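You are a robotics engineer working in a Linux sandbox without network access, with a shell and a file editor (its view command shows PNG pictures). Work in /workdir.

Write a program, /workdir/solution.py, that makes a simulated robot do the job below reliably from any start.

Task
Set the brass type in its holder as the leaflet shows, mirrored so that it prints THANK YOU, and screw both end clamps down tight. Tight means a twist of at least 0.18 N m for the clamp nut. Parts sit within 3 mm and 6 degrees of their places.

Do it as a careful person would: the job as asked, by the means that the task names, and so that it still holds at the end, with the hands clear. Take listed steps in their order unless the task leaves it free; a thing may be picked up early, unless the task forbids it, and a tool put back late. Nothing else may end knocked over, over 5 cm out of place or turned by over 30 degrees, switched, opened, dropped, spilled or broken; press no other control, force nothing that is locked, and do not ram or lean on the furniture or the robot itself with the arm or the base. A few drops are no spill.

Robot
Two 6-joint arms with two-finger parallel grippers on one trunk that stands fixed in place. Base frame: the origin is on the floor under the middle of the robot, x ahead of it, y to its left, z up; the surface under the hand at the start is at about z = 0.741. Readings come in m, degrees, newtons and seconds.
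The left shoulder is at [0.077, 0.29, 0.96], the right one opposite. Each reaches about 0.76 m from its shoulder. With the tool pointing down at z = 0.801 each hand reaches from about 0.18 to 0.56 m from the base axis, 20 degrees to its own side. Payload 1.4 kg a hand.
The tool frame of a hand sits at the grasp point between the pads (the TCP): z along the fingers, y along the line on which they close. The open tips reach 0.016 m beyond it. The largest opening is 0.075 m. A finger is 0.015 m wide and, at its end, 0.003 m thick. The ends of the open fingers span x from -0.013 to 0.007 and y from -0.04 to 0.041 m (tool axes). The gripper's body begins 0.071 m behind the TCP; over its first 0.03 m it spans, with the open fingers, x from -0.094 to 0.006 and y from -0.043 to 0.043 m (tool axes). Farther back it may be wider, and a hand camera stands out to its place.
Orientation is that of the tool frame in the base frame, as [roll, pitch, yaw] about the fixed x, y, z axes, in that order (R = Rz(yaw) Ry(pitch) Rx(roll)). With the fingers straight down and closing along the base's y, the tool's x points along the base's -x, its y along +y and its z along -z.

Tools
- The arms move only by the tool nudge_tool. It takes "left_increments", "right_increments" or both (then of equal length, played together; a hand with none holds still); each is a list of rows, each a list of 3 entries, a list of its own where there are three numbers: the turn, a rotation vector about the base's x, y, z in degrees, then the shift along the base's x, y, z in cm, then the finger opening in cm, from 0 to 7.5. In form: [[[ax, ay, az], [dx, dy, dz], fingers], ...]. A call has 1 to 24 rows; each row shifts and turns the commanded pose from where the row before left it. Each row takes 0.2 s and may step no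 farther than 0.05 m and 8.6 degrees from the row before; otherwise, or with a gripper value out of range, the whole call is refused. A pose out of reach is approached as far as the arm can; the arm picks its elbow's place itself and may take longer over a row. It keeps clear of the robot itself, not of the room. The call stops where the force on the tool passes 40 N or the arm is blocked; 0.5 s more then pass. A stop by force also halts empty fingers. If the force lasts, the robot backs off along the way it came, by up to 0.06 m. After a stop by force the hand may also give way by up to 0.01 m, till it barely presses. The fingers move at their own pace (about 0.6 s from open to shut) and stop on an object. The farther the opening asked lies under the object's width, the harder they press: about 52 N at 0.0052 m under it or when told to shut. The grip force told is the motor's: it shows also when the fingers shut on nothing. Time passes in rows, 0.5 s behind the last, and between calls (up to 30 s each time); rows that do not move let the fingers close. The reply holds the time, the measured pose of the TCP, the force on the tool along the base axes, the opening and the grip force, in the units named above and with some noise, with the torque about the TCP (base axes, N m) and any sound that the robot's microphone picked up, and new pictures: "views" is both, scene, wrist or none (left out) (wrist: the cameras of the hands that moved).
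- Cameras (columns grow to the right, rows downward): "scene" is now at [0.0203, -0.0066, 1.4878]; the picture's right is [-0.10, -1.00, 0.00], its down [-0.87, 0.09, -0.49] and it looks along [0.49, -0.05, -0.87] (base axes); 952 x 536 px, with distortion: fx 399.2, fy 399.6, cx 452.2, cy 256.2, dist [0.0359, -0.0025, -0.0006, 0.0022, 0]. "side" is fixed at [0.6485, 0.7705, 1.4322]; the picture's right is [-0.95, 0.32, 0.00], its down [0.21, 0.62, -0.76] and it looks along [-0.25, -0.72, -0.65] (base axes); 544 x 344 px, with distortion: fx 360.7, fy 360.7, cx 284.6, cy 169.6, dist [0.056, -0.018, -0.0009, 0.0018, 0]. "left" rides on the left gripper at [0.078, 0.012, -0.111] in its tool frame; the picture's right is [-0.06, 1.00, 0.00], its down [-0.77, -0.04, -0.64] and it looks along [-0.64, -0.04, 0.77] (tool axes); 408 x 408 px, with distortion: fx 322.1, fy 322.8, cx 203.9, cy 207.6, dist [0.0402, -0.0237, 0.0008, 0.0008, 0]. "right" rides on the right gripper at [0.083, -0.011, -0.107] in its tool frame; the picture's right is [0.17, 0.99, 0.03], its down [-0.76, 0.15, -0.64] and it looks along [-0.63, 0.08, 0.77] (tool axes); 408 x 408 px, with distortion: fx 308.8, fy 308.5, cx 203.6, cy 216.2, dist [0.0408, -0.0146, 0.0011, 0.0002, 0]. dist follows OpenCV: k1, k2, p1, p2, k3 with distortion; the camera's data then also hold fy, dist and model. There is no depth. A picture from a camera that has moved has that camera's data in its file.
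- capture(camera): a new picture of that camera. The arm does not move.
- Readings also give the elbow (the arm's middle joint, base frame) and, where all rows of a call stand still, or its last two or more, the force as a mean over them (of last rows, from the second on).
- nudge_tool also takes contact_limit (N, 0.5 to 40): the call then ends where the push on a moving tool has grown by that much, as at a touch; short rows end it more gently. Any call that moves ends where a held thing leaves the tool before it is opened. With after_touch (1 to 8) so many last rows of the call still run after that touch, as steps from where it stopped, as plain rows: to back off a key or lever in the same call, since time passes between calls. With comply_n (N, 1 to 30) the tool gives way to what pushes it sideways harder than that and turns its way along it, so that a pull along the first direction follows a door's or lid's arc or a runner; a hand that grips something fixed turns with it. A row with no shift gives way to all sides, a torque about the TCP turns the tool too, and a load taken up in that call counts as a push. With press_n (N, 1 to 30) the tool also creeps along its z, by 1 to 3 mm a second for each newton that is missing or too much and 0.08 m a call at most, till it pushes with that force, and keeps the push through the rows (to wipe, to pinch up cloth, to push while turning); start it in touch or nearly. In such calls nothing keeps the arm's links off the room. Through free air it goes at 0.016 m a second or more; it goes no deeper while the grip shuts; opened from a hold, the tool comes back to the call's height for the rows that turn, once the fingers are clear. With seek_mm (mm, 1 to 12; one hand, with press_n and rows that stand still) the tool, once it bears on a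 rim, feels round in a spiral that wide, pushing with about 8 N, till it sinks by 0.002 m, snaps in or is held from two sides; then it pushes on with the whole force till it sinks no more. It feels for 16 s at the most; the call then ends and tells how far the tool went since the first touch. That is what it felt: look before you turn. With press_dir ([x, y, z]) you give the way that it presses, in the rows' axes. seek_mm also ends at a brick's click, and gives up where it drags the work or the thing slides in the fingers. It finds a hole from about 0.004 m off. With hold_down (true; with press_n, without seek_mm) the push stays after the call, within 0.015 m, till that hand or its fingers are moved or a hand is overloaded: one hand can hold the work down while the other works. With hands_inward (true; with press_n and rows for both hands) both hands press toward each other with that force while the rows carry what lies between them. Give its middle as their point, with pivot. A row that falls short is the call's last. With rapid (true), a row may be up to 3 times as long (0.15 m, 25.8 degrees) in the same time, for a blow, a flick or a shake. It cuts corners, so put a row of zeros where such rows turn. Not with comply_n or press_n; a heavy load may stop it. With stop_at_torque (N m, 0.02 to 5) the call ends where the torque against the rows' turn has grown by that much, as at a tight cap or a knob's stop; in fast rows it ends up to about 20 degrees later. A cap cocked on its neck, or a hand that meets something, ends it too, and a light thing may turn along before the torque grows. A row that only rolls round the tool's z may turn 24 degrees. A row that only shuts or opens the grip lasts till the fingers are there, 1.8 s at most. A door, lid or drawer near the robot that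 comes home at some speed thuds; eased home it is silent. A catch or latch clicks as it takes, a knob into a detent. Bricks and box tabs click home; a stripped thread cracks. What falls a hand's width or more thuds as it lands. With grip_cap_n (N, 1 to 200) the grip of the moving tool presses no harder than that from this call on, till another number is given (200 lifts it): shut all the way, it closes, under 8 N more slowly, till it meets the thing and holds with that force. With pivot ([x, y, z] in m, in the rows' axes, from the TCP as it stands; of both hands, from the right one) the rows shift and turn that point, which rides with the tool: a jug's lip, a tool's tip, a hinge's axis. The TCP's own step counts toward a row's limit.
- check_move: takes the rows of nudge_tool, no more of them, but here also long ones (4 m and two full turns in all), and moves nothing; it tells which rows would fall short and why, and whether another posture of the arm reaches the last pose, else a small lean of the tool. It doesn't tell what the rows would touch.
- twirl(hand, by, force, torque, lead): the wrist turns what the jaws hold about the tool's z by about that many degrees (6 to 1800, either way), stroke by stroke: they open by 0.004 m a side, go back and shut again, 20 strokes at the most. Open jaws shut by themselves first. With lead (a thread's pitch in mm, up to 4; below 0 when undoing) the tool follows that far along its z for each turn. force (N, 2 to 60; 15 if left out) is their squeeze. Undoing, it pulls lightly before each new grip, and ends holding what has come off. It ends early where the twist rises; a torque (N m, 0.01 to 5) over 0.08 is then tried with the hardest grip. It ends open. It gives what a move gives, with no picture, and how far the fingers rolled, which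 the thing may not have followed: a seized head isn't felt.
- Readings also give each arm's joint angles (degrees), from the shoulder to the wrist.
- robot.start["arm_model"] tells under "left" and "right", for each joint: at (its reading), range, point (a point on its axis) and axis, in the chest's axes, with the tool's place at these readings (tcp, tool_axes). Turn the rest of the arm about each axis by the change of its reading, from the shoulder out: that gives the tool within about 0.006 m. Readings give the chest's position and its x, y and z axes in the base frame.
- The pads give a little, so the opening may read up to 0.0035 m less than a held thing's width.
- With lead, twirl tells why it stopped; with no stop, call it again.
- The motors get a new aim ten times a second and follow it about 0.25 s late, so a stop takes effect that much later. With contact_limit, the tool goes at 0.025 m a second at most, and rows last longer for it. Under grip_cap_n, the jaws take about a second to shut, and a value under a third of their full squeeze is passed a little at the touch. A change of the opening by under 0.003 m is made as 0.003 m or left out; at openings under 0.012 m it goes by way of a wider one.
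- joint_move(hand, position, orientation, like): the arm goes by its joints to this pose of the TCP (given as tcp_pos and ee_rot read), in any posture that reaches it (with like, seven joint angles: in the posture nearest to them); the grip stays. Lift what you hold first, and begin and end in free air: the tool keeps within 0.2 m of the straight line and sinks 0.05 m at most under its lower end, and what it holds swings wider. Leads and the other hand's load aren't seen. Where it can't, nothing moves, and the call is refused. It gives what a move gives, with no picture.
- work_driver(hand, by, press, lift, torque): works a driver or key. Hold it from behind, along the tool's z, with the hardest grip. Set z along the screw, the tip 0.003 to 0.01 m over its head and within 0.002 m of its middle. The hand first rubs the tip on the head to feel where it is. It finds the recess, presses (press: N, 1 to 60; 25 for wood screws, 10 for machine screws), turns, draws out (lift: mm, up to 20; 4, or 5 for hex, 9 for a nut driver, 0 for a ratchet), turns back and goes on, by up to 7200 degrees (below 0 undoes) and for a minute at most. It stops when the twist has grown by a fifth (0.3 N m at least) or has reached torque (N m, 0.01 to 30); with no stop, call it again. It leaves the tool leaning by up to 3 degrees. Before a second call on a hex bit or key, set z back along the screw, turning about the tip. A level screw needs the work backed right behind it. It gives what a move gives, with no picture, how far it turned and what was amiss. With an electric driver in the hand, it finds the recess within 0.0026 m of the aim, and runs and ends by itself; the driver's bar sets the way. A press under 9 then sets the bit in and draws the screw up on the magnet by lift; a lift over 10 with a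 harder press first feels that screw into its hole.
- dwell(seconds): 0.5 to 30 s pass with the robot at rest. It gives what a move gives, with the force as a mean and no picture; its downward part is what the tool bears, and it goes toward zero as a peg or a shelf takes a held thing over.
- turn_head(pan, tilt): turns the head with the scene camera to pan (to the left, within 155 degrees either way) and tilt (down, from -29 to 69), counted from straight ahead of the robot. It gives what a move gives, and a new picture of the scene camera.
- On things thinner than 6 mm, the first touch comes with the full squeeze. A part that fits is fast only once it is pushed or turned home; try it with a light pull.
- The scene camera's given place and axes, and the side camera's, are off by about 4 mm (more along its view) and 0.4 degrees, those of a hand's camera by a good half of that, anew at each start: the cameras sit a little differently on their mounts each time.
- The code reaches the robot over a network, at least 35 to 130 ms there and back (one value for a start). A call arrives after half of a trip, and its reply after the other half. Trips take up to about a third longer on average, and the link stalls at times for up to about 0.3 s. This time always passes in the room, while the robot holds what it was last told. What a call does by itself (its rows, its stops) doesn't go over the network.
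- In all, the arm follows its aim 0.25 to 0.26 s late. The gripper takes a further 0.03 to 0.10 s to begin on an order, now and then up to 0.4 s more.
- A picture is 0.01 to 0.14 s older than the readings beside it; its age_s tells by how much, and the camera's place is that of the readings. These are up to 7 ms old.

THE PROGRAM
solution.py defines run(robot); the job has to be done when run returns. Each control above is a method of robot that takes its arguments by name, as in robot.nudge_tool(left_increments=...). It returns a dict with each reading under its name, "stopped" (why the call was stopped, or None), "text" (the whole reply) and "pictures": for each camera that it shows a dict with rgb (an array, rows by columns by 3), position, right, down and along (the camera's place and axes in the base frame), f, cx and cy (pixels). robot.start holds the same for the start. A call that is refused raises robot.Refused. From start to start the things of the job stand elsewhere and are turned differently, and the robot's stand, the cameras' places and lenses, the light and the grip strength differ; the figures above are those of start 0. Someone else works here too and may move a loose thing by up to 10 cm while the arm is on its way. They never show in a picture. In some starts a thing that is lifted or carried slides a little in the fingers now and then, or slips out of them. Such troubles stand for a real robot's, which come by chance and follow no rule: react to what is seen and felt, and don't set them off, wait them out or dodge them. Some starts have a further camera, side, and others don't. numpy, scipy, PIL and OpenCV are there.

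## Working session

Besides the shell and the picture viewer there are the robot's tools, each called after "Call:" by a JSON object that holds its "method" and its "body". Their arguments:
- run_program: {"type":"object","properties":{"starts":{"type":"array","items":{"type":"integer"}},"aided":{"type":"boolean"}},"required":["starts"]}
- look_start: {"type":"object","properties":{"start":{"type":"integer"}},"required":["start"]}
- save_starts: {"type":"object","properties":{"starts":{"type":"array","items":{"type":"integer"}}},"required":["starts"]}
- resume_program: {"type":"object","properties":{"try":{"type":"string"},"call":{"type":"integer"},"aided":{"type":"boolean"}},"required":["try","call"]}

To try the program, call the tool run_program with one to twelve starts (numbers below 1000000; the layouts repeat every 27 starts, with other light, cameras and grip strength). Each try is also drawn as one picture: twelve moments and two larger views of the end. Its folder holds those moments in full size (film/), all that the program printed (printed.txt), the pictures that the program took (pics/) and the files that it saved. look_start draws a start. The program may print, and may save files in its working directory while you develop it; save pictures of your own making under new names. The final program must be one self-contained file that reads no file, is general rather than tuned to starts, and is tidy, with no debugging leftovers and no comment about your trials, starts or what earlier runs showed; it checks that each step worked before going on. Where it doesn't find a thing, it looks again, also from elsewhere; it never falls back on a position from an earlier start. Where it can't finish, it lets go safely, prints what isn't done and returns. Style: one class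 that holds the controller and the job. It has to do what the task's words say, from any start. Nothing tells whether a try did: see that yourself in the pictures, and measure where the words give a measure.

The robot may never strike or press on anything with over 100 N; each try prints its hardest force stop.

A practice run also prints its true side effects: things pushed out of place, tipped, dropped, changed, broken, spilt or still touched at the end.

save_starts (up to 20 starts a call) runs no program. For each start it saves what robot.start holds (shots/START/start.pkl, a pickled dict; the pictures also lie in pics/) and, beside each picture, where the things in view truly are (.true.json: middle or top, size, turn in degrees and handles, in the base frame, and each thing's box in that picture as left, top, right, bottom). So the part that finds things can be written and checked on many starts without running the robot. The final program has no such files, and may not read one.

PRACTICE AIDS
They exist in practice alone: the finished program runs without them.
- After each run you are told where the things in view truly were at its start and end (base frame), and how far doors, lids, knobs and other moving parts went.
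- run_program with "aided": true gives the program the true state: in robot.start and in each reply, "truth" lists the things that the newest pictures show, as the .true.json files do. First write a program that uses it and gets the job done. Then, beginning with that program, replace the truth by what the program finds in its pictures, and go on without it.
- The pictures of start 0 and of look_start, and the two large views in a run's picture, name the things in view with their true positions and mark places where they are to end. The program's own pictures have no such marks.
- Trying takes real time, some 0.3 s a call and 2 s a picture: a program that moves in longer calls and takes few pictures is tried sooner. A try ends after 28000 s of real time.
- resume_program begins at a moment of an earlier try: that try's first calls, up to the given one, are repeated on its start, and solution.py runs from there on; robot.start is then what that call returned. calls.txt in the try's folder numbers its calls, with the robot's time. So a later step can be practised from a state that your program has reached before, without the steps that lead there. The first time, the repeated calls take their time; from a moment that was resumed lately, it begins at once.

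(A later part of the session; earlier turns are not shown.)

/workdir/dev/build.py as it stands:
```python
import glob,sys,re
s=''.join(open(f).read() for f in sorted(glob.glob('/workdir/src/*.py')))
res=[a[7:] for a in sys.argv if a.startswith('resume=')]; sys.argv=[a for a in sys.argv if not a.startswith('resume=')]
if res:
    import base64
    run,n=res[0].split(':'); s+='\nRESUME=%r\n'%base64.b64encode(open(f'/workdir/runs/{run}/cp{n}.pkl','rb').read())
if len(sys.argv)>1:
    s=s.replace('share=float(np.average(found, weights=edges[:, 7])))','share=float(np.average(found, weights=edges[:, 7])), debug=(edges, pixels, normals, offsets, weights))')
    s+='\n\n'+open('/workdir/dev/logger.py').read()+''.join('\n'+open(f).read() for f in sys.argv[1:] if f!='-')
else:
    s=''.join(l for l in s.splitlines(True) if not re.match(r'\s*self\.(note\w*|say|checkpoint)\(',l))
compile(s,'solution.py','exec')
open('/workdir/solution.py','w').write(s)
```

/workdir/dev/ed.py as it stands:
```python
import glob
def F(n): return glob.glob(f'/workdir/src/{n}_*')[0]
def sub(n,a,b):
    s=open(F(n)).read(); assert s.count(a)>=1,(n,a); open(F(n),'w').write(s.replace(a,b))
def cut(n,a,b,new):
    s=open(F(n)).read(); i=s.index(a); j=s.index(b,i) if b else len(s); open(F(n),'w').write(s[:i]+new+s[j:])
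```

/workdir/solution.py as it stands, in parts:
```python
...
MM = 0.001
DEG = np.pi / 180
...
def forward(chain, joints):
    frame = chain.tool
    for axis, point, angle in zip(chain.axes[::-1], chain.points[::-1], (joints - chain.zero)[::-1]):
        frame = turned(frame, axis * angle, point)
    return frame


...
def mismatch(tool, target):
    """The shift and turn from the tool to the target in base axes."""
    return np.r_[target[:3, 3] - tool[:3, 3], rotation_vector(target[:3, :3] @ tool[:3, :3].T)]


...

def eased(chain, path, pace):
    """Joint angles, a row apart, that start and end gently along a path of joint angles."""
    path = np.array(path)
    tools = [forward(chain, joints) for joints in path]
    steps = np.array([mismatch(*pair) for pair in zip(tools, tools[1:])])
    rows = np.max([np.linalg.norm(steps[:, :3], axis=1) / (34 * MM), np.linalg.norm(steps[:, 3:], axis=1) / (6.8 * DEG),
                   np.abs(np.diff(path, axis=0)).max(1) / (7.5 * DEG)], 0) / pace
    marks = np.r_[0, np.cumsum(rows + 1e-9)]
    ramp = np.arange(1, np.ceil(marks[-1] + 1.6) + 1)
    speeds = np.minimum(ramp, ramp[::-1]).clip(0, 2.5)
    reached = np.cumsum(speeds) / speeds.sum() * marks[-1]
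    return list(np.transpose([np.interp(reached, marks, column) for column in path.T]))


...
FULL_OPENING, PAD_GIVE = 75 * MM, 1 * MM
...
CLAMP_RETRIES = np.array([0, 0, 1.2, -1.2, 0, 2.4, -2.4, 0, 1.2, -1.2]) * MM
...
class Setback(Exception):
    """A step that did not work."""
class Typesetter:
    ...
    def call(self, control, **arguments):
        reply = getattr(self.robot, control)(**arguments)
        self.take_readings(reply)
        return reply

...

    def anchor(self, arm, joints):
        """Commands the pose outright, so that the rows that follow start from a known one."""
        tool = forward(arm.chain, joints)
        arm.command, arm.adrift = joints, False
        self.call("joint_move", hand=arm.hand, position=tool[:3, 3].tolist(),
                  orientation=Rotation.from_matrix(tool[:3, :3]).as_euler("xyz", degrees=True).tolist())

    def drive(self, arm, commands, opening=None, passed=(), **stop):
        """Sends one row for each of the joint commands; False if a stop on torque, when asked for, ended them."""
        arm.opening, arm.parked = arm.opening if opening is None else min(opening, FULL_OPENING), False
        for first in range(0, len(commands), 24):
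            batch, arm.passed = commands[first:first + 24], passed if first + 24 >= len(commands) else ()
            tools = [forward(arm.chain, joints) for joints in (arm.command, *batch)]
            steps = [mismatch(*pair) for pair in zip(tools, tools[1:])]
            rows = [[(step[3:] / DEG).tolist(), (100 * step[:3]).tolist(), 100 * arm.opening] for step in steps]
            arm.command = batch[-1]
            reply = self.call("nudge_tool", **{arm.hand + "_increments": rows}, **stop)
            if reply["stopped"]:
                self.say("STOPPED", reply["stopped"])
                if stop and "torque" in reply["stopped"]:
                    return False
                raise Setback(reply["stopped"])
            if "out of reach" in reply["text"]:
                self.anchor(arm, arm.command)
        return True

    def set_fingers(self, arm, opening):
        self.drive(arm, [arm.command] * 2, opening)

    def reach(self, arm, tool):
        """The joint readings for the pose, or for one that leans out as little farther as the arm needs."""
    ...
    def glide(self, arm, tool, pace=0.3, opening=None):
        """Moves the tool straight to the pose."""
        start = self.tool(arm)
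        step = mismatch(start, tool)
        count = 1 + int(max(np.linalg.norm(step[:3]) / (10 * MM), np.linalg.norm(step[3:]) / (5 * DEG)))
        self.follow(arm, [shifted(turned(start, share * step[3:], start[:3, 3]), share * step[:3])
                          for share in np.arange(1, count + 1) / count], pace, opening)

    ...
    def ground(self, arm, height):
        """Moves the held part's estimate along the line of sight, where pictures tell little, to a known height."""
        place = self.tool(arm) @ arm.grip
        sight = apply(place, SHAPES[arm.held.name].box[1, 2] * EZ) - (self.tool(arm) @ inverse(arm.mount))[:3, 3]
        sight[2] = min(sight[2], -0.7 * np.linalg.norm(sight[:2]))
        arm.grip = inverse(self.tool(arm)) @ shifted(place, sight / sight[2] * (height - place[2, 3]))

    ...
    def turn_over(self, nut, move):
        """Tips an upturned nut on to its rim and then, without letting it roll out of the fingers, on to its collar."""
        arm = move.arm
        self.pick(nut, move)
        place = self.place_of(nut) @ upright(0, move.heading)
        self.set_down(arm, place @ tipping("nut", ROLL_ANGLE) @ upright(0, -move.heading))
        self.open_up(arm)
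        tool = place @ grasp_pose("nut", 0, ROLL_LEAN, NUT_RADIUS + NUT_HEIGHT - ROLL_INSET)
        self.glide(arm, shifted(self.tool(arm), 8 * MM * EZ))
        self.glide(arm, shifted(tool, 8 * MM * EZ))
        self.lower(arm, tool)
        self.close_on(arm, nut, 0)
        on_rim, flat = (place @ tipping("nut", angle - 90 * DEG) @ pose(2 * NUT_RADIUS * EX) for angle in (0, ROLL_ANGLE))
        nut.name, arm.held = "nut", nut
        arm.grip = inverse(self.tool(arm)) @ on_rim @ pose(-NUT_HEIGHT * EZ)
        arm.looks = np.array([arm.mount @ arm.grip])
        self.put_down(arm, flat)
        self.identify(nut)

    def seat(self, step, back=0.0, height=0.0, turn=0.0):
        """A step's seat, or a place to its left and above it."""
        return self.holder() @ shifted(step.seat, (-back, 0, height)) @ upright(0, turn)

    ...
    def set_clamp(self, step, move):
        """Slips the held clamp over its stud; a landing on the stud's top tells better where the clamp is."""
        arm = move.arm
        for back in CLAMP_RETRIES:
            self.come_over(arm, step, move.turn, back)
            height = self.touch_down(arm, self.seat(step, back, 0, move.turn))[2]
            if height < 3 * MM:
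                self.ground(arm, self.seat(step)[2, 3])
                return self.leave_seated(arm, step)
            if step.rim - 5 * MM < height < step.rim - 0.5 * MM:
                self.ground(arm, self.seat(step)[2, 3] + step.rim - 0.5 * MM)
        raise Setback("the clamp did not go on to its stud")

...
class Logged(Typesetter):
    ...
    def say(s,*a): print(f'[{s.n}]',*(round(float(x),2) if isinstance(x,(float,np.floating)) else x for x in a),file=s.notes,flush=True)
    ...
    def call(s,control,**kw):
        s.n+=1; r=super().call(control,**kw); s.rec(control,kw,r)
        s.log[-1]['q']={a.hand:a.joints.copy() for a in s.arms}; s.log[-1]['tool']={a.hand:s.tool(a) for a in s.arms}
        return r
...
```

```bash
cd /workdir/dev; cat > t_tmp.py <<'E'
from ed import *
sub(40,'''def eased(chain, path, pace):
    """Joint angles, a row apart, that start and end gently along a path of joint angles."""
    path = np.array(path)
    tools = [forward(chain, joints) for joints in path]
    steps = np.array([mismatch(*pair) for pair in zip(tools, tools[1:])])
    rows = np.max([np.linalg.norm(steps[:, :3], axis=1) / (34 * MM), np.linalg.norm(steps[:, 3:], axis=1) / (6.8 * DEG),
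                   np.abs(np.diff(path, axis=0)).max(1) / (7.5 * DEG)], 0) / pace
''','''def steps_along(chain, path):
    """The tool's shifts and turns between the joint angles of a path."""
    tools = [forward(chain, joints) for joints in path]
    return np.array([mismatch(*pair) for pair in zip(tools, tools[1:])])


def strides(steps, shift, turn):
    """How many strides of at most this shift and this turn each step takes."""
    return np.maximum(np.linalg.norm(steps[..., :3], axis=-1) / shift, np.linalg.norm(steps[..., 3:], axis=-1) / turn)


def bridged(chain, path):
    """A path of joint angles with more put in where a step is too long for one row."""
    counts = 2 + strides(steps_along(chain, path), 48 * MM, 8.3 * DEG).astype(int)
    return np.vstack([path[0], *(np.linspace(*leg)[1:] for leg in zip(path, path[1:], counts))])


def eased(chain, path, pace):
    """Joint angles, a row apart, that start and end gently along a path of joint angles."""
    path = np.array(path)
    rows = np.maximum(strides(steps_along(chain, path), 34 * MM, 6.8 * DEG),
                      np.abs(np.diff(path, axis=0)).max(1) / (7.5 * DEG)) / pace
''')
cut(62,'    def anchor','    def set_fingers','''    def anchor(self, arm, joints):
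        """Commands the pose outright, so that the rows that follow start from a known one."""
        tool = forward(arm.chain, joints)
        reply = self.call("joint_move", hand=arm.hand, position=tool[:3, 3].tolist(),
                          orientation=Rotation.from_matrix(tool[:3, :3]).as_euler("xyz", degrees=True).tolist())
        if reply["stopped"]:
            raise Setback(reply["stopped"])
        arm.command, arm.adrift = joints, False

    def drive(self, arm, commands, opening=None, passed=(), **stop):
        """Sends the joint commands as rows; False if a stop on torque, when asked for, ended them."""
        arm.opening, arm.parked = arm.opening if opening is None else min(opening, FULL_OPENING), False
        path = bridged(arm.chain, [arm.command, *commands])
        for first in range(0, len(path) - 1, MOST_ROWS):
            last = min(first + MOST_ROWS, len(path) - 1)
            rows = [[(step[3:] / DEG).tolist(), (100 * step[:3]).tolist(), 100 * arm.opening]
                    for step in steps_along(arm.chain, path[first:last + 1])]
            arm.passed = passed if last == len(path) - 1 else ()
            reply = self.call("nudge_tool", **{arm.hand + "_increments": rows}, **stop)
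            if reply["stopped"]:
                self.say("STOPPED", reply["stopped"])
                if stop and "torque" in reply["stopped"]:
                    return False
                raise Setback(reply["stopped"])
            arm.command = path[last]
            if "out of reach" in reply["text"]:
                self.anchor(arm, arm.command)
        return True

''')
sub(62,'''        count = 1 + int(max(np.linalg.norm(step[:3]) / (10 * MM), np.linalg.norm(step[3:]) / (5 * DEG)))''','''        count = 1 + int(strides(step, 10 * MM, 5 * DEG))''')
sub(68,'''        arm = move.arm
        for back in CLAMP_RETRIES:''','''        arm, doubt = move.arm, 5 * MM
        for back in CLAMP_RETRIES:''')
sub(68,'''            if step.rim - 5 * MM < height < step.rim - 0.5 * MM:
                self.ground(arm, self.seat(step)[2, 3] + step.rim - 0.5 * MM)
''','''            if step.rim - doubt < height < step.rim - 0.5 * MM:
                self.ground(arm, self.seat(step)[2, 3] + step.rim - 0.5 * MM)
            if height < step.rim:
                doubt = 2 * MM
''')
E
python3 t_tmp.py; cd ..; python3 dev/build.py; awk 'length>120{print FILENAME": "FNR": "length": "$0}' solution.py; python3 - <<'E'
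import ast,re
from collections import Counter
s=open('/workdir/solution.py').read()
t=ast.parse(s)
words=Counter(re.findall(r'[A-Za-z_]\w*',s))
names=set()
for n in ast.walk(t):
    if isinstance(n,(ast.FunctionDef,ast.ClassDef)): names.add(n.name)
    if isinstance(n,ast.Name) and isinstance(n.ctx,ast.Store): names.add(n.id)
    if isinstance(n,ast.keyword) and n.arg: names.add(n.arg)
    if isinstance(n,ast.alias): names.add(n.asname or n.name)
print('once',[n for n in names if words[n]==1])
loads={n.attr for n in ast.walk(t) if isinstance(n,ast.Attribute) and isinstance(n.ctx,ast.Load)}
print('attr never read',{n.attr for n in ast.walk(t) if isinstance(n,ast.Attribute) and isinstance(n.ctx,ast.Store)}-loads)
print('fields never read',{k.arg for n in ast.walk(t) if isinstance(n,ast.Call) and getattr(n.func,'id','')=='Record' for k in n.keywords}-loads)
for f in ast.walk(t):
    if isinstance(f,ast.FunctionDef):
        st={n.id for n in ast.walk(f) if isinstance(n,ast.Name) and isinstance(n.ctx,ast.Store)}|{a.arg for a in f.args.args}
        ld={n.id for n in ast.walk(f) if isinstance(n,ast.Name) and isinstance(n.ctx,ast.Load)}
        if st-ld-{'_'}: print(f.name,st-ld-{'_'})
E
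grep -c "joint_move" runs/042*/calls.txt; grep -h "joint_move" runs/04*/calls.txt | grep -i stop | head
```

```text
solution.py: 297: 126:                     *((0, side * (RAIL_INSIDE + RAIL_OUTSIDE) / 2, RAIL_END, (RAIL_OUTSIDE - RAIL_INSIDE) / 2, 0, RAIL_HEIGHT)
solution.py: 812: 122:     return np.transpose([mismatch(tool, forward(chain, joints + step) @ pose(point)) for step in 1e-5 * np.eye(6)]) / 1e-5
solution.py: 1054: 121:             fade_unknowns(self.belief, arm.slots[PLAY], np.exp(-moved / (4 * DEG) - moved.sum() / (60 * DEG)), PLAY_SIZE)
solution.py: 1186: 125:             command = solve_joints(arm.chain, shifted(forward(arm.chain, command), outward @ [push, 0, -1.4 * MM * in_line]))
solution.py: 1202: 131:         shares = np.linspace(0, 1, 3 + int(np.abs((last - first) / [4 * DEG, 0.02, 0.02, 10 * DEG, 6 * DEG, 6 * DEG]).max()))[1:-1]
solution.py: 1303: 121:         return fit.share > 0.6 and assimilate(self.belief, predict, slots, fit.pose, blunted(fit, 0.2 * MM, turn, 0.008))
solution.py: 1384: 123:                 tool = polar_pose(arm.chain, bearing, max(reach, 0.24) - back, self.bench() + TRAVEL_HEIGHT, heading, lean)
solution.py: 1452: 124:         for along, height, heading in ((0.06, 0.15, 0), (0.1, 0.12, 60), (0, 0.1, -50), (0.08, 0.09, -70), (0.1, 0.13, 20)):
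solution.py: 1455: 141:             self.travel(arm, polar_pose(arm.chain, bearing, min(reach, 0.5), self.bench() + height, arm.side * heading * DEG, lean), 50 * MM)
solution.py: 1462: 121:         """The names of the parts that are not known to be there, unless those that have fallen over make up for them."""
solution.py: 1507: 122:         for (a, arm), h, (l, lean) in itertools.product(enumerate(self.arms), np.flatnonzero(headings), enumerate(LEANS)):
solution.py: 1520: 125:         plan, spots = self.obstacles(part), corners(np.arange(0.28, 0.5, 0.02), np.arange(-0.4, 0.41, 0.02), (self.bench(),))
solution.py: 1571: 121:         return max((option for option in options if option.gain > 12 * MM), key=lambda option: option.gain, default=None)
solution.py: 1723: 122:         on_rim, flat = (place @ tipping("nut", angle - 90 * DEG) @ pose(2 * NUT_RADIUS * EX) for angle in (0, ROLL_ANGLE))
solution.py: 1806: 124:             if angles[0] > sweep - 5 * DEG or self.follow(arm, [along(a) for a in angles], 0.8, stop_at_torque=SNUG_TORQUE):
once ['interpolation', 'borderMode', 'keepdims', 'clearance', 'stop_at_torque', 'initial', 'orientation', '__init__', 'pan']
attr never read {'motors', 'force'}
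fields never read {'light', 'count'}
see_grip {'self'}
carried {'self'}
runs/042_start39/calls.txt:25
runs/042_start47/calls.txt:20
runs/042_start54/calls.txt:22
runs/042_start55/calls.txt:30
runs/042_start56/calls.txt:18
runs/042_start58/calls.txt:23
runs/042_start61/calls.txt:18
runs/042_start63/calls.txt:37
runs/042_start68/calls.txt:24
runs/042_start70/calls.txt:20
runs/042_start78/calls.txt:24
runs/042_start89/calls.txt:18
```

```bash
cd /workdir; sed -n 40,200p src/20_shapes.py; cat src/25_grasp.py
```

```text
# The plate's rim is bevelled, so the parts stand this far above the edges that show.
BEVEL = 1.2 * MM
STUD_PLACE, STUD_RADIUS, STUD_HEIGHT = 119.65 * MM, 3 * MM, 18.2 * MM

# One finger in the tool's frame, y counted from its gripping face: the outline that the hand camera sees.
FINGER_OUTLINE = MM * np.array([[-43.8, 1.4, -28.8], [-6.9, -0.1, 14.4], [5.7, 0.3, 15.8], [5.8, 2.9, 14.0],
                                [5.9, 7.4, -12.2], [6.05, 26.25, -57.6]])
FINGER_PIECES = [MM * np.vstack(rings) for rings in (
    (corners((-7, 6), (0, 3), (16,)), corners((-30, 6), (0, 7.6), (-12,))),
    (corners((-30, 6), (0, 7.6), (-12,)), corners((-70, 6), (0, 27), (-58, -90))))]
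PALM = MM * corners((-90, 7), (-80, 80), (-120, -62))
FINGER_SOLIDS = [[solid(piece * [1, side, 1]) for piece in FINGER_PIECES] for side in (-1, 1)]
PALM_SOLID = solid(PALM)
TIP = 16 * MM

# On leaving a face across its edge, the colour changes in any way, turns greener, darkens or brightens.
PLAIN, TINT, PALE, DARK = range(4)
EDGE_COLOUR = np.array([[0, 0, 0], [0, 0, 0], [-0.65, -0.62, -0.44], [0.58, 0.58, 0.58]])


def line_samples(start, end, spacing, look=PLAIN, weight=1.0, skip=0.5 * MM):
    """Rows of point, direction, look and weight along an edge."""
    start, end = np.asarray(start, float), np.asarray(end, float)
    length = np.linalg.norm(end - start)
    count = max(1, round((length - 2 * skip) / spacing))
    along = skip + (np.arange(count)[:, None] + 0.5) / count * (length - 2 * skip)
    direction = (end - start) / length
    return np.c_[start + along * direction, np.tile(np.r_[direction, look, weight], (count, 1))]


def ring_samples(outline, height, spacing, look=PLAIN, weight=1.0):
    ring = np.c_[outline, np.full(len(outline), height)]
    return np.vstack([line_samples(a, b, spacing, look, weight) for a, b in zip(ring, np.roll(ring, -1, 0))])


def block(outline, low, high, spacing, top=(PLAIN, 1.0), sides=1.0, foot=1.0):
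    """The edges and the solid of an upright prism."""
    edges = [ring_samples(outline, high, spacing, *top), ring_samples(outline, low, spacing, PLAIN, foot)]
    edges += [line_samples((*c, low), (*c, high), spacing, PLAIN, sides) for c in outline]
    edges = np.vstack(edges)
    return edges[edges[:, 7] > 0], solid([(*c, z) for c in outline for z in (low, high)])


def shape(blocks, extra, box):
    return Record(edges=np.vstack([edges for edges, _ in blocks] + extra), solids=[s for _, s in blocks], box=box)


def type_shape(name):
    half, deep = TYPE_WIDTH[name] / 2, TYPE_DEPTH / 2
    body = block(rectangle(-half, half, -deep, deep), 0, TYPE_BODY, 2.5 * MM, top=(PLAIN, 0.5), foot=0.7)
    face = [ring_samples(MM * np.array(ring), TYPE_HEIGHT, 2 * MM, PALE) for ring in GLYPHS[name]]
    return shape([body], face, corners((-half, half), (-deep, deep), (0, TYPE_HEIGHT)))


def toppled_shape(size):
    x, y, z = size / [2, 2, 1]
    return shape([block(rectangle(-x, x, -y, y), 0, z, 2.5 * MM, foot=0.7)], [], corners((-x, x), (-y, y), (0, z)))


def clamp_shape():
    """The clamp's frame stands under its hole; its nose points along -x."""
    outline = rectangle(-CLAMP_NOSE, CLAMP_TAIL, -CLAMP_WIDTH / 2, CLAMP_WIDTH / 2)
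    hole = ring_samples(arc(0, 0, CLAMP_HOLE, 0, 330, 12), CLAMP_HEIGHT, 3 * MM, DARK)
    return shape([block(outline, 0, CLAMP_HEIGHT, 2.5 * MM)], [hole],
                 corners((-CLAMP_NOSE, CLAMP_TAIL), (-CLAMP_WIDTH / 2, CLAMP_WIDTH / 2), (0, CLAMP_HEIGHT)))


def nut_shape(*tiers):
    """A nut from the radius, the lower and the upper level of each of its discs that show."""
    hole = ring_samples(arc(0, 0, NUT_HOLE, 0, 330, 12), NUT_HEIGHT, 3 * MM, DARK)
    return shape([block(arc(0, 0, radius, 0, 350, 36), low, high, 3 * MM, sides=0, foot=0)
                  for radius, low, high in tiers], [hole], NUT_BOX)


def holder_shape():
    """The plate's sides mirror the green bench, so its top stands out by its tint all round."""
    spacing, floor = 4 * MM, -PLATE_THICKNESS
    plate = rectangle(-PLATE_END, PLATE_END, -PLATE_SIDE, PLATE_SIDE)
    blocks = [block(plate, floor, 0, spacing, top=(TINT, 1.0), sides=0, foot=0)]
    for side in (-1, 1):
        rail = rectangle(-RAIL_END, RAIL_END, *sorted((side * RAIL_INSIDE, side * RAIL_OUTSIDE)))
        tab = rectangle(*sorted((side * (PLATE_END - 5 * MM), side * TAB_END)), -TAB_SIDE, TAB_SIDE)
        blocks += [block(rail, 0, RAIL_HEIGHT, 9 * MM, top=(PLAIN, 0.4), sides=0, foot=0),
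                   block(tab, floor, floor + TAB_HEIGHT, spacing, top=(PLAIN, 0.6), sides=0, foot=0)]
    stripe = ring_samples(rectangle(-STRIPE_END, STRIPE_END, -PLATE_SIDE, -STRIPE_INSIDE), STRIPE_HEIGHT, 2 * MM, TINT)
    return shape(blocks, [stripe[stripe[:, 1] > MM - PLATE_SIDE]], None)


def finger_shape(opening):
    edges = []
    for side in (-1, 1):
        chain = (FINGER_OUTLINE + opening / 2 * EY) * [1, side, 1]
        chain[0] += 0.25 * (chain[1] - chain[0])
        chain[-1] += 0.2 * (chain[-2] - chain[-1])
        edges += [line_samples(a, b, 3 * MM) for a, b in zip(chain, chain[1:])]
    return Record(edges=np.vstack(edges), solids=[])


def hand_solids(tool, opening):
    """The fingers and the palm as pairs of pose and solid."""
    return [(tool, PALM_SOLID)] + [(tool @ pose(side * opening / 2 * EY), piece)
                                   for side, pieces in zip((-1, 1), FINGER_SOLIDS) for piece in pieces]


def kind_of(name):
    """What a part is, however it lies."""
    return name.split(" (")[0]


SHAPES = {**{name: type_shape(name) for name in ROW},
          **{name: toppled_shape(lie.size) for name, lie in TOPPLED.items()},
          "clamp": clamp_shape(),
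          "nut": nut_shape((NUT_RADIUS, 0, NUT_HEIGHT)),
          UPTURNED: nut_shape((NUT_RADIUS, 0, NUT_RIM), (NUT_COLLAR, NUT_RIM, NUT_HEIGHT)),
          STRAY: Record(edges=np.zeros((0, 8)), solids=[solid(NUT_BOX)], box=NUT_BOX)}
HOLDER = holder_shape()
PLATE = Record(edges=HOLDER.edges[HOLDER.edges[:, 6] == TINT], solids=HOLDER.solids)


# ---------------------------------------------------------------- grasps and the room that they need

HEADINGS = np.arange(24) * 15 * DEG
LEANS = np.array([5, 15, 22, 29, 36, 42, 47, 51, 55]) * DEG
SWEEP_BANKS = np.array([55, 50, 45]) * DEG
# A part to be rolled is taken with this lean, so far behind its front, and tipped till it settles by itself.
ROLL_LEAN, ROLL_INSET, ROLL_ANGLE = 47 * DEG, 12.5 * MM, 78 * DEG
LEEWAY = 13 * MM
OFFSETS = np.array([0, -2, 2, -4, 4, -5.5, 5.5, -7]) * MM
# Ground plans as rows of middle x and y, half length and width, rounding and height.
PLANS = {**{name: [(0, 0, TYPE_WIDTH[name] / 2, TYPE_DEPTH / 2, 0, TYPE_HEIGHT)] for name in ROW},
         **{name: [(0, 0, *lie.size[:2] / 2, 0, lie.size[2])] for name, lie in TOPPLED.items()},
         "clamp": [(CLAMP_MIDDLE, 0, CLAMP_TAIL - CLAMP_MIDDLE, CLAMP_WIDTH / 2, 0, CLAMP_HEIGHT)],
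         **{name: [(0, 0, 0, 0, NUT_RADIUS, NUT_HEIGHT)] for name in ROUND},
         None: [(0, 0, 0, 0, 14 * MM, TYPE_HEIGHT)],
         "holder": [(0, 0, PLATE_END, PLATE_SIDE, 0, 0), (0, 0, TAB_END, TAB_SIDE, 0, -2 * MM),
                    *((0, side * (RAIL_INSIDE + RAIL_OUTSIDE) / 2, RAIL_END, (RAIL_OUTSIDE - RAIL_INSIDE) / 2, 0, RAIL_HEIGHT)
                      for side in (-1, 1)),
                    *((side * STUD_PLACE, 0, 0, 0, STUD_RADIUS, STUD_HEIGHT) for side in (-1, 1))]}


def spaced(start, end, spacing):
    return np.linspace(start, end, 2 + int(np.abs(end - start).max() / spacing))


def skin(points, spacing):
    """Points all over the sides of a body that tapers from its first four corners to its last four."""
    rings = spaced(points[[0, 1, 3, 2]], points[[4, 5, 7, 6]], spacing)
    return np.vstack([spaced(a, b, spacing)[1:] for ring in rings for a, b in zip(ring, np.roll(ring, 1, 0))])


FINGER_SKIN = np.vstack([skin(FINGER_PIECES[0], 3.5 * MM), skin(FINGER_PIECES[1][[0, 1, 2, 3, 4, 6, 8, 10]], 12 * MM)])
PALM_SKIN = skin(MM * corners((-96, 7), (-48, 48), (-56, -100)), 25 * MM)
CAMERA_SKIN = skin(MM * corners((-20, 20), (-13, 13), (-20, 0)), 7 * MM)
WRIST_SKIN = skin(MM * corners((-145, 0), (-35, 35), (-135, -260)), 40 * MM)


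def hand_skin(mount, *openings):
    fingers = [(FINGER_SKIN + opening / 2 * EY) * [1, side, 1] for opening in openings for side in (-1, 1)]
    return np.vstack([*fingers, PALM_SKIN, apply(inverse(mount), CAMERA_SKIN)])


def ground_plan(name, place):
    """A thing's ground plan in the base frame, with its yaw added to each row."""
    plan = np.array(PLANS[name])
    plan[:, [0, 1, 5]] = apply(place, plan[:, [0, 1, 5]])
    return np.c_[plan, np.full(len(plan), yaw_of(place))]


def gap_to(plan, points):
    """The least distance from the points to the things of a ground plan."""
    offsets = (points[:, None, :2] - plan[:, :2]) @ [1, 1j] * np.exp(-1j * plan[:, 6])
    outside = np.abs([offsets.real, offsets.imag]) - plan[:, 2:4].T[:, None]
    aside = np.hypot(*outside.clip(0)) + outside.max(0).clip(None, 0) - plan[:, 4]
    return np.maximum(aside, points[:, 2:] - plan[:, 5]).min(initial=1)


def squared(name, heading):
    """The nearest heading at which the fingers lie flat on the part."""
    return heading if name in ROUND else heading - wrap(heading, 90 * DEG)


def span(name, heading):
    """How wide a part is between fingers of this heading."""
    return 2 * NUT_RADIUS if name in ROUND else np.ptp(SHAPES[name].box @ rotation(heading * EZ)[:, 1])


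def grasp_pose(name, heading, lean, offset):
    """The tool's pose in the part's frame, with the fingertips moved forward from its middle by the offset."""
    axes, middle = tool_axes(heading, lean), 0
    if name == "clamp":
        middle = CLAMP_MIDDLE if abs(np.sin(heading)) > 0.7 else -3 * MM
    lowest = np.array([min(lean / (45 * DEG), 1) * 6 * MM, 0, TIP])
    height = (RAIL_HEIGHT + 2.3 * MM if name in ROW else 2.8 * MM) + (6 * MM - lowest[0]) * np.sin(lean)
    return pose(middle * EX + rotation(heading * EZ) @ [offset, 0, height] - axes @ lowest, axes)


def sweep_pose(body, heading, bank):
    """The tool's pose with the flank on the camera's side against a part, and the tips a little past its middle."""
    axes, middle = tool_axes(heading, 0, bank), body[::2].mean(0)
    past = 0.55 * np.ptp(body[:, 2]) * unit(axes[:, 2] * [1, 1, 0])
    behind = (((body - middle) @ axes[:, 0]).min() - 6 * MM) * axes[:, 0]
    return pose(middle + past + behind + 5.5 * MM * EZ - TIP * axes[:, 2], axes)


def tipping(name, angle):
    """A part's pose in its own frame once it is tipped by this angle over its edge on the +x side."""
    return turned(np.eye(4), angle * EY, SHAPES[name].box[-1, 0] * EX)


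def squeezed(name, grip):
    """A part's pose in the tool's frame once the closing fingers have squared and centred it."""
    middle = apply(grip, SHAPES[name].box.mean(0))
    across = grip[1, :3] * [1, 1, 0]
    across = unit(across if name in ROUND else across * (np.abs(across) == np.abs(across).max()))
    normal = grip[:3, :3] @ across
    turn = unit(np.cross(normal, EY)) * np.arccos(np.clip(normal[1], -1, 1))
    return shifted(turned(grip, turn, middle), -middle[1] * EY)


def opening_for(name, heading):
    return span(name, heading) + LEEWAY * (2 if name == STRAY else 1)


def clockwise_room(efforts):
    """For each grasp in a table of efforts, how far its heading can turn clockwise through possible grasps."""
    runs = np.cumprod([np.roll(efforts < np.inf, count, 1) for count in range(14)], 0)
    return runs[1:].sum(0) * HEADINGS[1]
```

```bash
cd /workdir; cat src/30_vision.py src/35_bench.py; grep -n "motors\|\.force" dev/logger.py dev/cp.py dev/x_*.py
```

```text
# ---------------------------------------------------------------- pictures

SCATTER = np.random.default_rng(0).normal(size=(60, 6)) * np.linspace(0, 1.5, 60)[:, None] ** 0.5


def make_view(picture):
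    axes = Rotation.from_matrix(np.c_[picture["right"], picture["down"], picture["along"]]).as_matrix()
    focal = np.array([picture["f"], picture.get("fy", picture["f"])], float)
    return Record(image=np.asarray(picture["rgb"], np.float32), pose=pose(picture["position"], axes), focal=focal,
                  centre=np.array([picture["cx"], picture["cy"]], float),
                  lens=np.array(picture.get("dist", np.zeros(5)), float), arm=None, blockers=[])


def project(view, points):
    """Pixels of points given in the camera's frame."""
    flat = np.clip(points[..., :2] / np.maximum(points[..., 2:], 1e-3), -2, 2)
    x, y = flat[..., 0], flat[..., 1]
    k1, k2, p1, p2, k3 = view.lens
    r2 = x * x + y * y
    gain = 1 + r2 * (k1 + r2 * (k2 + r2 * k3))
    bent = np.stack([x * gain + 2 * p1 * x * y + p2 * (r2 + 2 * x * x),
                     y * gain + p1 * (r2 + 2 * y * y) + 2 * p2 * x * y], -1)
    return bent * view.focal + view.centre


def in_sight(view, points, blockers=(), margin=1.5 * MM, border=4):
    """Which of the points, given in the camera's frame, show in the picture."""
    pixels = project(view, points)
    seen = (np.abs(points[..., :2]).max(-1) < 1.6 * points[..., 2]) & (points[..., 2] > 0.02)
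    seen &= ((pixels > border) & (pixels < np.array(view.image.shape[1::-1]) - 1 - border)).all(-1)
    for frame, planes in [*view.blockers, *blockers]:
        local = inverse(frame)
        seen[seen] = ~hidden(local[:3, 3], apply(local, points[seen]), planes, margin)
    return seen


def sample(image, pixels):
    pixels = pixels.astype(np.float32)
    return cv2.remap(image, pixels[..., 0], pixels[..., 1], cv2.INTER_CUBIC, borderMode=cv2.BORDER_REPLICATE)


def flatten(view, plane, half, step, blockers=()):
    """The picture as seen square on to the xy plane of a pose in the camera's frame; rows run along y."""
    xs, ys = (np.arange(-round(h / step), round(h / step) + 1) * step for h in np.broadcast_to(half, 2))
    grid = np.stack(np.meshgrid(xs, ys, [0.0]), -1)[:, :, 0]
    points = apply(plane, grid)
    return sample(view.image, project(view, points)), in_sight(view, points, blockers, border=1), grid


def find_edges(image, pixels, normals, looks, reach):
    """For each pixel, how far along its normal the likeliest edges lie, and how far each is to be trusted."""
    offsets = np.arange(-reach - 3, reach + 3.01, 0.5)
    along = normals[:, ::-1] * [-1, 1]
    line = pixels[:, None] + offsets[:, None] * normals[:, None]
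    profile = np.mean([sample(image, line + side * along[:, None]) for side in (-1.2, 0, 1.2)], 0)
    slope = 2 * gaussian_filter1d(profile, 1.3, axis=1, order=1, mode="nearest")
    strength = np.where(looks[:, None] <= TINT, np.linalg.norm(slope, axis=2),
                        np.einsum("nkc,nc->nk", slope, EDGE_COLOUR[looks]))
    inner = strength[:, 1:-1]
    peaks = inner.clip(0) * (inner > strength[:, :-2]) * (inner >= strength[:, 2:]) * (np.abs(offsets[1:-1]) <= reach)
    greening = gaussian_filter1d(greenness(profile), 4, axis=1, order=1, mode="nearest")[:, 1:-1]
    trust = (1 - 4 / (peaks + 2)).clip(0) * np.where(looks[:, None] == TINT, (greening / 0.02).clip(0.15, 1), 1)
    rows, best = np.arange(len(pixels))[:, None], np.argsort(-trust, axis=1)[:, :int(1 + min(reach / 2, 6))]
    before, top, after = (strength[rows, best + k] for k in range(3))
    fine = 0.25 * (before - after) / np.minimum(before - 2 * top + after, -1e-9)
    return offsets[best + 1] + np.clip(fine, -0.5, 0.5), trust[rows, best]


def align(jacobian, offsets, trust, steps, prior, astray, blur):
    """Draws each trial step on to the edges nearest to it; gives the best step, its misses and its weights."""
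    for scale in (*np.geomspace(blur, 0.8, 6), None):
        misses = offsets - (steps @ jacobian.T)[..., None]
        weights = trust / (1 + (misses / (scale or 1.0)) ** 2) ** 2
        nearest = weights.argmax(2)[..., None]
        misses, weights = (np.take_along_axis(values, nearest, 2)[..., 0] for values in (misses, weights))
        if scale:
            pull = (weights[..., None] * jacobian).transpose(0, 2, 1) / (0.7 * scale) ** 2
            steps = steps + np.linalg.solve(pull @ jacobian + prior,
                                            pull @ misses[..., None] - prior @ (astray + steps)[..., None])[..., 0]
    best = np.argmax(weights.sum(1) - 0.3 * np.einsum("si,ij,sj->s", astray + steps, prior, astray + steps))
    return steps[best], misses[best], weights[best]


def fit_shape(view, outline, guess, spread, blockers=()):
    """Fits a shape's edges to the picture, starting from poses around its guessed one in the camera's frame.

    Spread is the covariance of the guess. The result holds the pose, the information that the picture
    gives on it, the number of edge points in sight and the share of them that were found.
    """
    prior, estimate = np.linalg.inv(spread), guess
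    for reach in (None, 4, 2.5):
        eye = inverse(estimate)[:3, 3]
        seen = in_sight(view, apply(estimate, outline.edges[:, :3]), blockers)
        for planes in outline.solids:
            seen &= ~hidden(eye, outline.edges[:, :3], planes, -0.05 * MM)
        edges = outline.edges[seen]
        if len(edges) < 8:
            return Record(pose=guess, information=np.zeros((6, 6)), count=0, share=0.0)
        points, looks = edges[:, :3], edges[:, 6].astype(int)
        pixels = project(view, apply(estimate, points))
        moves = np.stack([project(view, apply(estimate, points + 1e-5 * e)) - pixels for e in np.eye(3)], 2) / 1e-5
        normals = unit(np.einsum("nij,nj->ni", moves, edges[:, 3:6]))[:, ::-1] * [-1, 1]
        pull = np.einsum("ni,nij->nj", normals, moves)
        jacobian, steps = np.c_[pull, np.cross(points, pull)], np.zeros((1, 6))
        if reach is None:
            steps = SCATTER @ np.linalg.cholesky(spread).T
            reach = np.clip(round(3 * np.percentile(np.std(steps @ jacobian.T, 0), 80)), 4, 40)
        offsets, trust = find_edges(view.image, pixels, normals, looks, reach)
        if (looks == PALE).any():
            found = pixels[:, None] + offsets[..., None] * normals[:, None]
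            gaps = np.linalg.norm(found[:, :, None] - pixels[looks == PALE], axis=3).min(2)
            trust = np.where((looks[:, None] == PALE) | (gaps > 2.5) | (len(steps) > 1), trust, trust.clip(0, 0.15))
        step, misses, weights = align(jacobian, offsets, trust * edges[:, 7:], steps, prior, between(guess, estimate),
                                      max(reach / 4, 1.2))
        estimate = estimate @ screw(step)
    found = (np.abs(misses) < 0.9) & (weights > 0.04 * edges[:, 7])
    return Record(pose=estimate, information=(jacobian * weights[:, None]).T @ jacobian / 0.6 ** 2, count=len(edges),
                  share=float(np.average(found, weights=edges[:, 7])))


def correlate(feature, valid, template, mask):
    """Normalised correlation of a masked template with the valid part of a feature picture."""
    def slide(picture, kernel):
        return cv2.matchTemplate(picture.astype(np.float32), kernel.astype(np.float32), cv2.TM_CCORR)

    feature = (feature - feature.mean()) * valid
    count = np.maximum(slide(valid, mask), 1)
    mean, level = slide(feature, mask) / count, slide(valid, template * mask) / count
    variance = np.maximum(slide(feature ** 2, mask) / count - mean ** 2, 0)
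    contrast = np.maximum(slide(valid, template ** 2 * mask) / count - level ** 2, 1e-3)
    score = (slide(feature, template * mask) / count - mean * level) / np.sqrt((variance + 1e-3) * contrast)
    return score * np.clip(count / mask.sum() / 0.85, 0, 1)


def paint(rings, yaw, half, step):
    """Outlines, turned by yaw and filled, on the same grid as a flattened picture."""
    size, fine = 2 * round(half / step) + 1, 4
    canvas = np.zeros((size * fine, size * fine), np.uint8)
    turn = rotation(yaw * EZ)[:2, :2]
    cv2.fillPoly(canvas, [np.round(16 * ((np.asarray(r) @ turn.T / step + size / 2) * fine - 0.5)).astype(np.int32)
                          for r in rings], 255, shift=4)
    return cv2.resize(canvas, (size, size), interpolation=cv2.INTER_AREA).astype(np.float32) / 255


def peak(scores, grid):
    """The best of a template's scores and the place on the grid that its middle has there."""
    border = (len(grid) - len(scores)) // 2
    return float(scores.max()), grid[border:, border:][np.unravel_index(scores.argmax(), scores.shape)]


def best_match(feature, valid, grid, templates):
    """The score and the pose on the grid of the best of the (yaw, template, mask) triples."""
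    score, place, yaw = max(((*peak(correlate(feature, valid, template, mask), grid), yaw)
                             for yaw, template, mask in templates), key=lambda match: match[0])
    return score, upright(place, yaw)


def greenness(image):
    return np.log((image[..., 1] + 8).clip(1) / (image[..., 0] + 8).clip(1))


def match_type(view, foot, radius, names, yaws=np.arange(36) * 10 * DEG):
    """Scores each letter near a guessed foot pose in the camera's frame; gives name: (score, pose)."""
    step, half = 0.8 * MM, 14.4 * MM
    image, valid, grid = flatten(view, foot @ pose(TYPE_HEIGHT * EZ), radius + half, step)
    feature = np.sqrt(image[..., :2].mean(2).clip(0) / 255) * 4
    result = {}
    for name in names:
        rings = [MM * np.array(ring) for ring in GLYPHS[name]]
        wide, deep = TYPE_WIDTH[name] / 2 - 0.3 * MM, TYPE_DEPTH / 2 - 0.8 * MM
        templates = ((yaw, cv2.GaussianBlur(paint(rings, yaw, half, step), None, 0.7),
                      paint([rectangle(-wide, wide, -deep, deep)], yaw, half, step)) for yaw in yaws)
        score, place = best_match(feature, valid, grid, templates)
        result[name] = (score, foot @ place)
    return result


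def match_nut(view, foot, radius):
    """Finds a disc without the bench's tint that has a dark hole in its middle; gives the score and its pose."""
    step, half = 0.8 * MM, 17.6 * MM
    image, valid, grid = flatten(view, foot @ pose(NUT_HEIGHT * EZ), radius + half, step)
    hole, face, body, margin = (paint([arc(0, 0, r)], 0, half, step) for r in (NUT_HOLE, 8 * MM, NUT_RADIUS, 16.5 * MM))
    score, place = peak((correlate(-greenness(image), valid, body, margin)
                         + correlate(-np.log(image.mean(2).clip(0) + 15), valid, hole, face)) / 2, grid)
    return score, foot @ pose(place)


def darkness(image):
    return -np.log(image[..., 1].clip(0) + 15) - 1.5 * greenness(image).clip(0)


def brassiness(image):
    return np.log((image[..., 0] + 8).clip(1) / (image[..., 2] + 8).clip(1)).clip(None, 0.8)


def match_block(view, middle, radius, name, feature_of):
    """Finds a block's outline near a guessed pose of its foot's middle; gives the score and that middle's pose."""
    x, y, height = np.ptp(SHAPES[name].box, axis=0) / [2, 2, 1]
    step, half, top = 1.2 * MM, x + 14.4 * MM, middle @ pose(height * EZ)
    image, valid, grid = flatten(view, top, radius + half, step)
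    eye, templates = inverse(top)[:3, 3], []
    for yaw in np.arange(30) * 6 * DEG:
        points = corners((-x, x), (-y, y), (-height, 0)) @ rotation(yaw * EZ).T
        shadow = (eye + (points - eye) * eye[2] / (eye[2] - points[:, 2:]))[:, :2]
        body = paint([shadow[ConvexHull(shadow).vertices]], 0, half, step)
        templates.append((yaw, body, cv2.dilate(body, np.ones((9, 9), np.uint8))))
    score, place = best_match(feature_of(image), valid, grid, templates)
    return score, middle @ place


def hole_contrast(view, clamp):
    """How much darker than its rim the picture is where a clamp of this pose would have its hole."""
    image, valid, grid = flatten(view, clamp @ pose(CLAMP_HEIGHT * EZ), 8 * MM, 0.5 * MM)
    radius = np.linalg.norm(grid, axis=2)
    hole, rim = valid & (radius < 2.8 * MM), valid & (radius > 4.8 * MM) & (radius < 7.5 * MM)
    if hole.sum() < 30 or rim.sum() < 60:
        return None
    return float(np.log((np.median(image[rim]) + 6) / (image[hole].mean() + 6)))


ROUGH = np.diag([3 * MM, 3 * MM, 5 * MM, 3 * DEG, 3 * DEG, 6 * DEG]) ** 2


def suggestions(view, middle, radius, names):
    """Likely parts near a guessed pose of a middle in the camera's frame, as (score, name, pose)."""
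    found = []
    letters = match_type(view, middle, radius, [name for name in names if name in ROW])
    ranking = sorted(letters, key=lambda name: -letters[name][0])
    scores = [letters[name][0] for name in ranking] + [0, 0]
    if scores[0] > 0.75 and scores[0] - scores[1] > 0.05:
        name = ranking[0]
        found += [(scores[0] + 0.1, name, letters[name][1] @ upright(0, turn))
                  for turn in HEADINGS[:12 if name == "O" else 1]]
    if "nut" in map(kind_of, names):
        score, place = match_nut(view, middle, radius)
        plain, collared = (fit_shape(view, SHAPES[name], place, ROUGH).share for name in ("nut", UPTURNED))
        if collared > max(0.72, plain - 0.15):
            found.append((score, UPTURNED, place))
        elif score > 0.82:
            found.append((score, "nut", place))
    if "clamp" in names:
        score, place = match_block(view, middle, radius + 8 * MM, "clamp", darkness)
        ways = [place @ upright(0, turn) @ pose(-CLAMP_MIDDLE * EX) for turn in (0, np.pi)]
        holes = [hole_contrast(view, fit_shape(view, SHAPES["clamp"], way, ROUGH).pose) for way in ways]
        if None not in holes and abs(holes[0] - holes[1]) > 0.08:
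            found.append((score, "clamp", ways[int(np.argmax(holes))]))
    for name in TOPPLED.keys() & names:
        score, place = match_block(view, middle, radius, name, brassiness)
        if score > 0.8:
            found.append((score - 0.12, name, place))
    return [entry for entry in found if entry[0] > 0.65]


# ---------------------------------------------------------------- the bench as the head camera sees it

SLACK = np.diag(np.repeat([1.5 * MM, 0.5 * DEG], 3) ** 2)
MAP_STEP, MAP_HALF, MAP_MIDDLE = 2 * MM, (0.36, 0.66), 0.54 * EX


def bench_map(view, camera, height):
    """The picture laid on a level plane, with how unlike the bench each cell looks (0 to 1)."""
    plane = pose(MAP_MIDDLE + height * EZ)
    image, valid, grid = flatten(view, inverse(camera) @ plane, MAP_HALF, MAP_STEP)
    tint = greenness(image)
    usual = np.median(tint[valid & (tint > 0.5 * np.percentile(tint[valid], 85))])
    return Record(image=image, points=apply(plane, grid), odd=np.where(valid, np.clip(1.7 - 2 * tint / usual, 0, 1), 1),
                  light=np.median(image[valid & (tint > 0.8 * usual)], 0))


def map_cells(points):
    """The rows and columns of a bench map under the points."""
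    cells = np.round((points[..., :2] - MAP_MIDDLE[:2] + MAP_HALF) / MAP_STEP).astype(int)
    cells = np.clip(cells, 0, np.round(2 * np.array(MAP_HALF) / MAP_STEP).astype(int))
    return cells[..., 1], cells[..., 0]


def disc(radius):
    size = 2 * round(radius / MAP_STEP) + 1
    return cv2.getStructuringElement(cv2.MORPH_ELLIPSE, (size, size))


def silhouette(bench, eye, points):
    """The cells of the map that the convex hull of the points covers, seen from the eye."""
    level = bench.points[0, 0, 2]
    rows, columns = map_cells(eye + (points - eye) * (eye[2] - level) / (eye[2] - points[:, 2:]))
    cover = np.zeros(bench.odd.shape, np.uint8)
    cv2.fillConvexPoly(cover, cv2.convexHull(np.c_[columns, rows].astype(np.int32)), 1)
    return cover


def guess_holder(bench):
    """The pose of a plate that lies on the bench behind a red stripe, or None."""
    red = (greenness(bench.image) < -0.5) & (bench.image[..., 0] > 1.6 * bench.image[..., 2])
    count, labels = cv2.connectedComponents(red.astype(np.uint8))
    inside = corners(np.linspace(-1, 1, 24) * (PLATE_END - 6 * MM), np.array([-1, 0, 1]) * (PLATE_SIDE - 7 * MM), (0,))
    outside = corners(np.linspace(-1, 1, 24) * PLATE_END, np.array([-1, 1]) * (PLATE_SIDE + 16 * MM), (0,))
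    best, found = 0.55, None
    for stripe in (bench.points[labels == label] for label in range(1, count)):
        if not 30 < len(stripe) < 250:
            continue
        along = np.linalg.eigh(np.cov(stripe[:, :2].T))[1][:, 1]
        for yaw in np.arctan2(along[1], along[0]) + np.array([0, 180])[:, None].repeat(7, 1).ravel() * DEG \
                + np.tile(np.arange(-3, 4), 2) * DEG:
            guess = upright(stripe.mean(0), yaw) @ pose((PLATE_SIDE + STRIPE_INSIDE) / 2 * EY)
            score = np.subtract(*(bench.odd[map_cells(apply(guess, part))].mean() for part in (inside, outside)))
            if score > best:
                best, found = score, guess
    return found


def fit_holder(view, guess, spread, blockers):
    """Fits the holder's edges; from a rough guess, first its plate alone."""
    if np.trace(spread[:3, :3]) > (4 * MM) ** 2:
        for _ in range(2):
            rough = fit_shape(view, PLATE, guess, spread + SLACK, blockers)
            guess = rough.pose
        spread = np.linalg.inv(np.linalg.inv(spread + SLACK) + blunted(rough, 1.5 * MM, 1.5 * DEG))
    return fit_shape(view, HOLDER, guess, 2 * spread + SLACK, blockers)


def tall_things(bench, covered):
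    """The cells that big things cover, such as the leaflet and the proof card, beyond the bench's near side."""
    clear = cv2.morphologyEx((bench.odd < 0.5).astype(np.uint8) | covered, cv2.MORPH_OPEN, disc(4 * MM))
    _, labels, sizes, _ = cv2.connectedComponentsWithStats(clear)
    other = (labels != 1 + sizes[1:, cv2.CC_STAT_AREA].argmax()).astype(np.uint8)
    big = cv2.dilate(cv2.morphologyEx(other, cv2.MORPH_OPEN, disc(26 * MM)), disc(12 * MM)) & other
    return big, big & (np.cumsum(1 - other, axis=1) > 20)


def changes(bench, earlier):
    """The cells of the holder and of the once bare bench where something lies that an earlier map does not show."""
    now, then = (np.log(cv2.GaussianBlur(each.image, None, 1).clip(0) + 8) for each in (bench, earlier))
    changed = np.ptp(now - then, axis=2) + 0.3 * np.abs(now - then).mean(2) > 0.25
    return cv2.dilate(changed.astype(np.uint8), disc(2 * MM)) * bench.odd * ((earlier.odd < 0.5) | bench.holder)


def loose_things(bench, evidence):
    """Places where something of a part's size shows that neither the known parts nor the big things account for."""
    evidence = np.where(cv2.dilate(bench.parts | bench.big, disc(3 * MM)), 0, evidence).astype(np.float32)
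    evidence = cv2.morphologyEx(evidence, cv2.MORPH_OPEN, disc(4 * MM))
    density = cv2.GaussianBlur(evidence, None, 6 * MM / MAP_STEP)
    crowding, places = cv2.GaussianBlur(bench.big.astype(np.float32), None, 14 * MM / MAP_STEP), []
    while density.max() > 0.35:
        cell = np.unravel_index(density.argmax(), density.shape)
        x, y, _ = bench.points[cell]
        if crowding[cell] < 0.2 and x > 0.2 and abs(y) < 0.6 and np.hypot(x - 0.06, abs(y) - 0.3) < 0.75:
            places.append(bench.points[cell])
        density[np.linalg.norm(bench.points - bench.points[cell], axis=2) < 27 * MM] = 0
    return places
```

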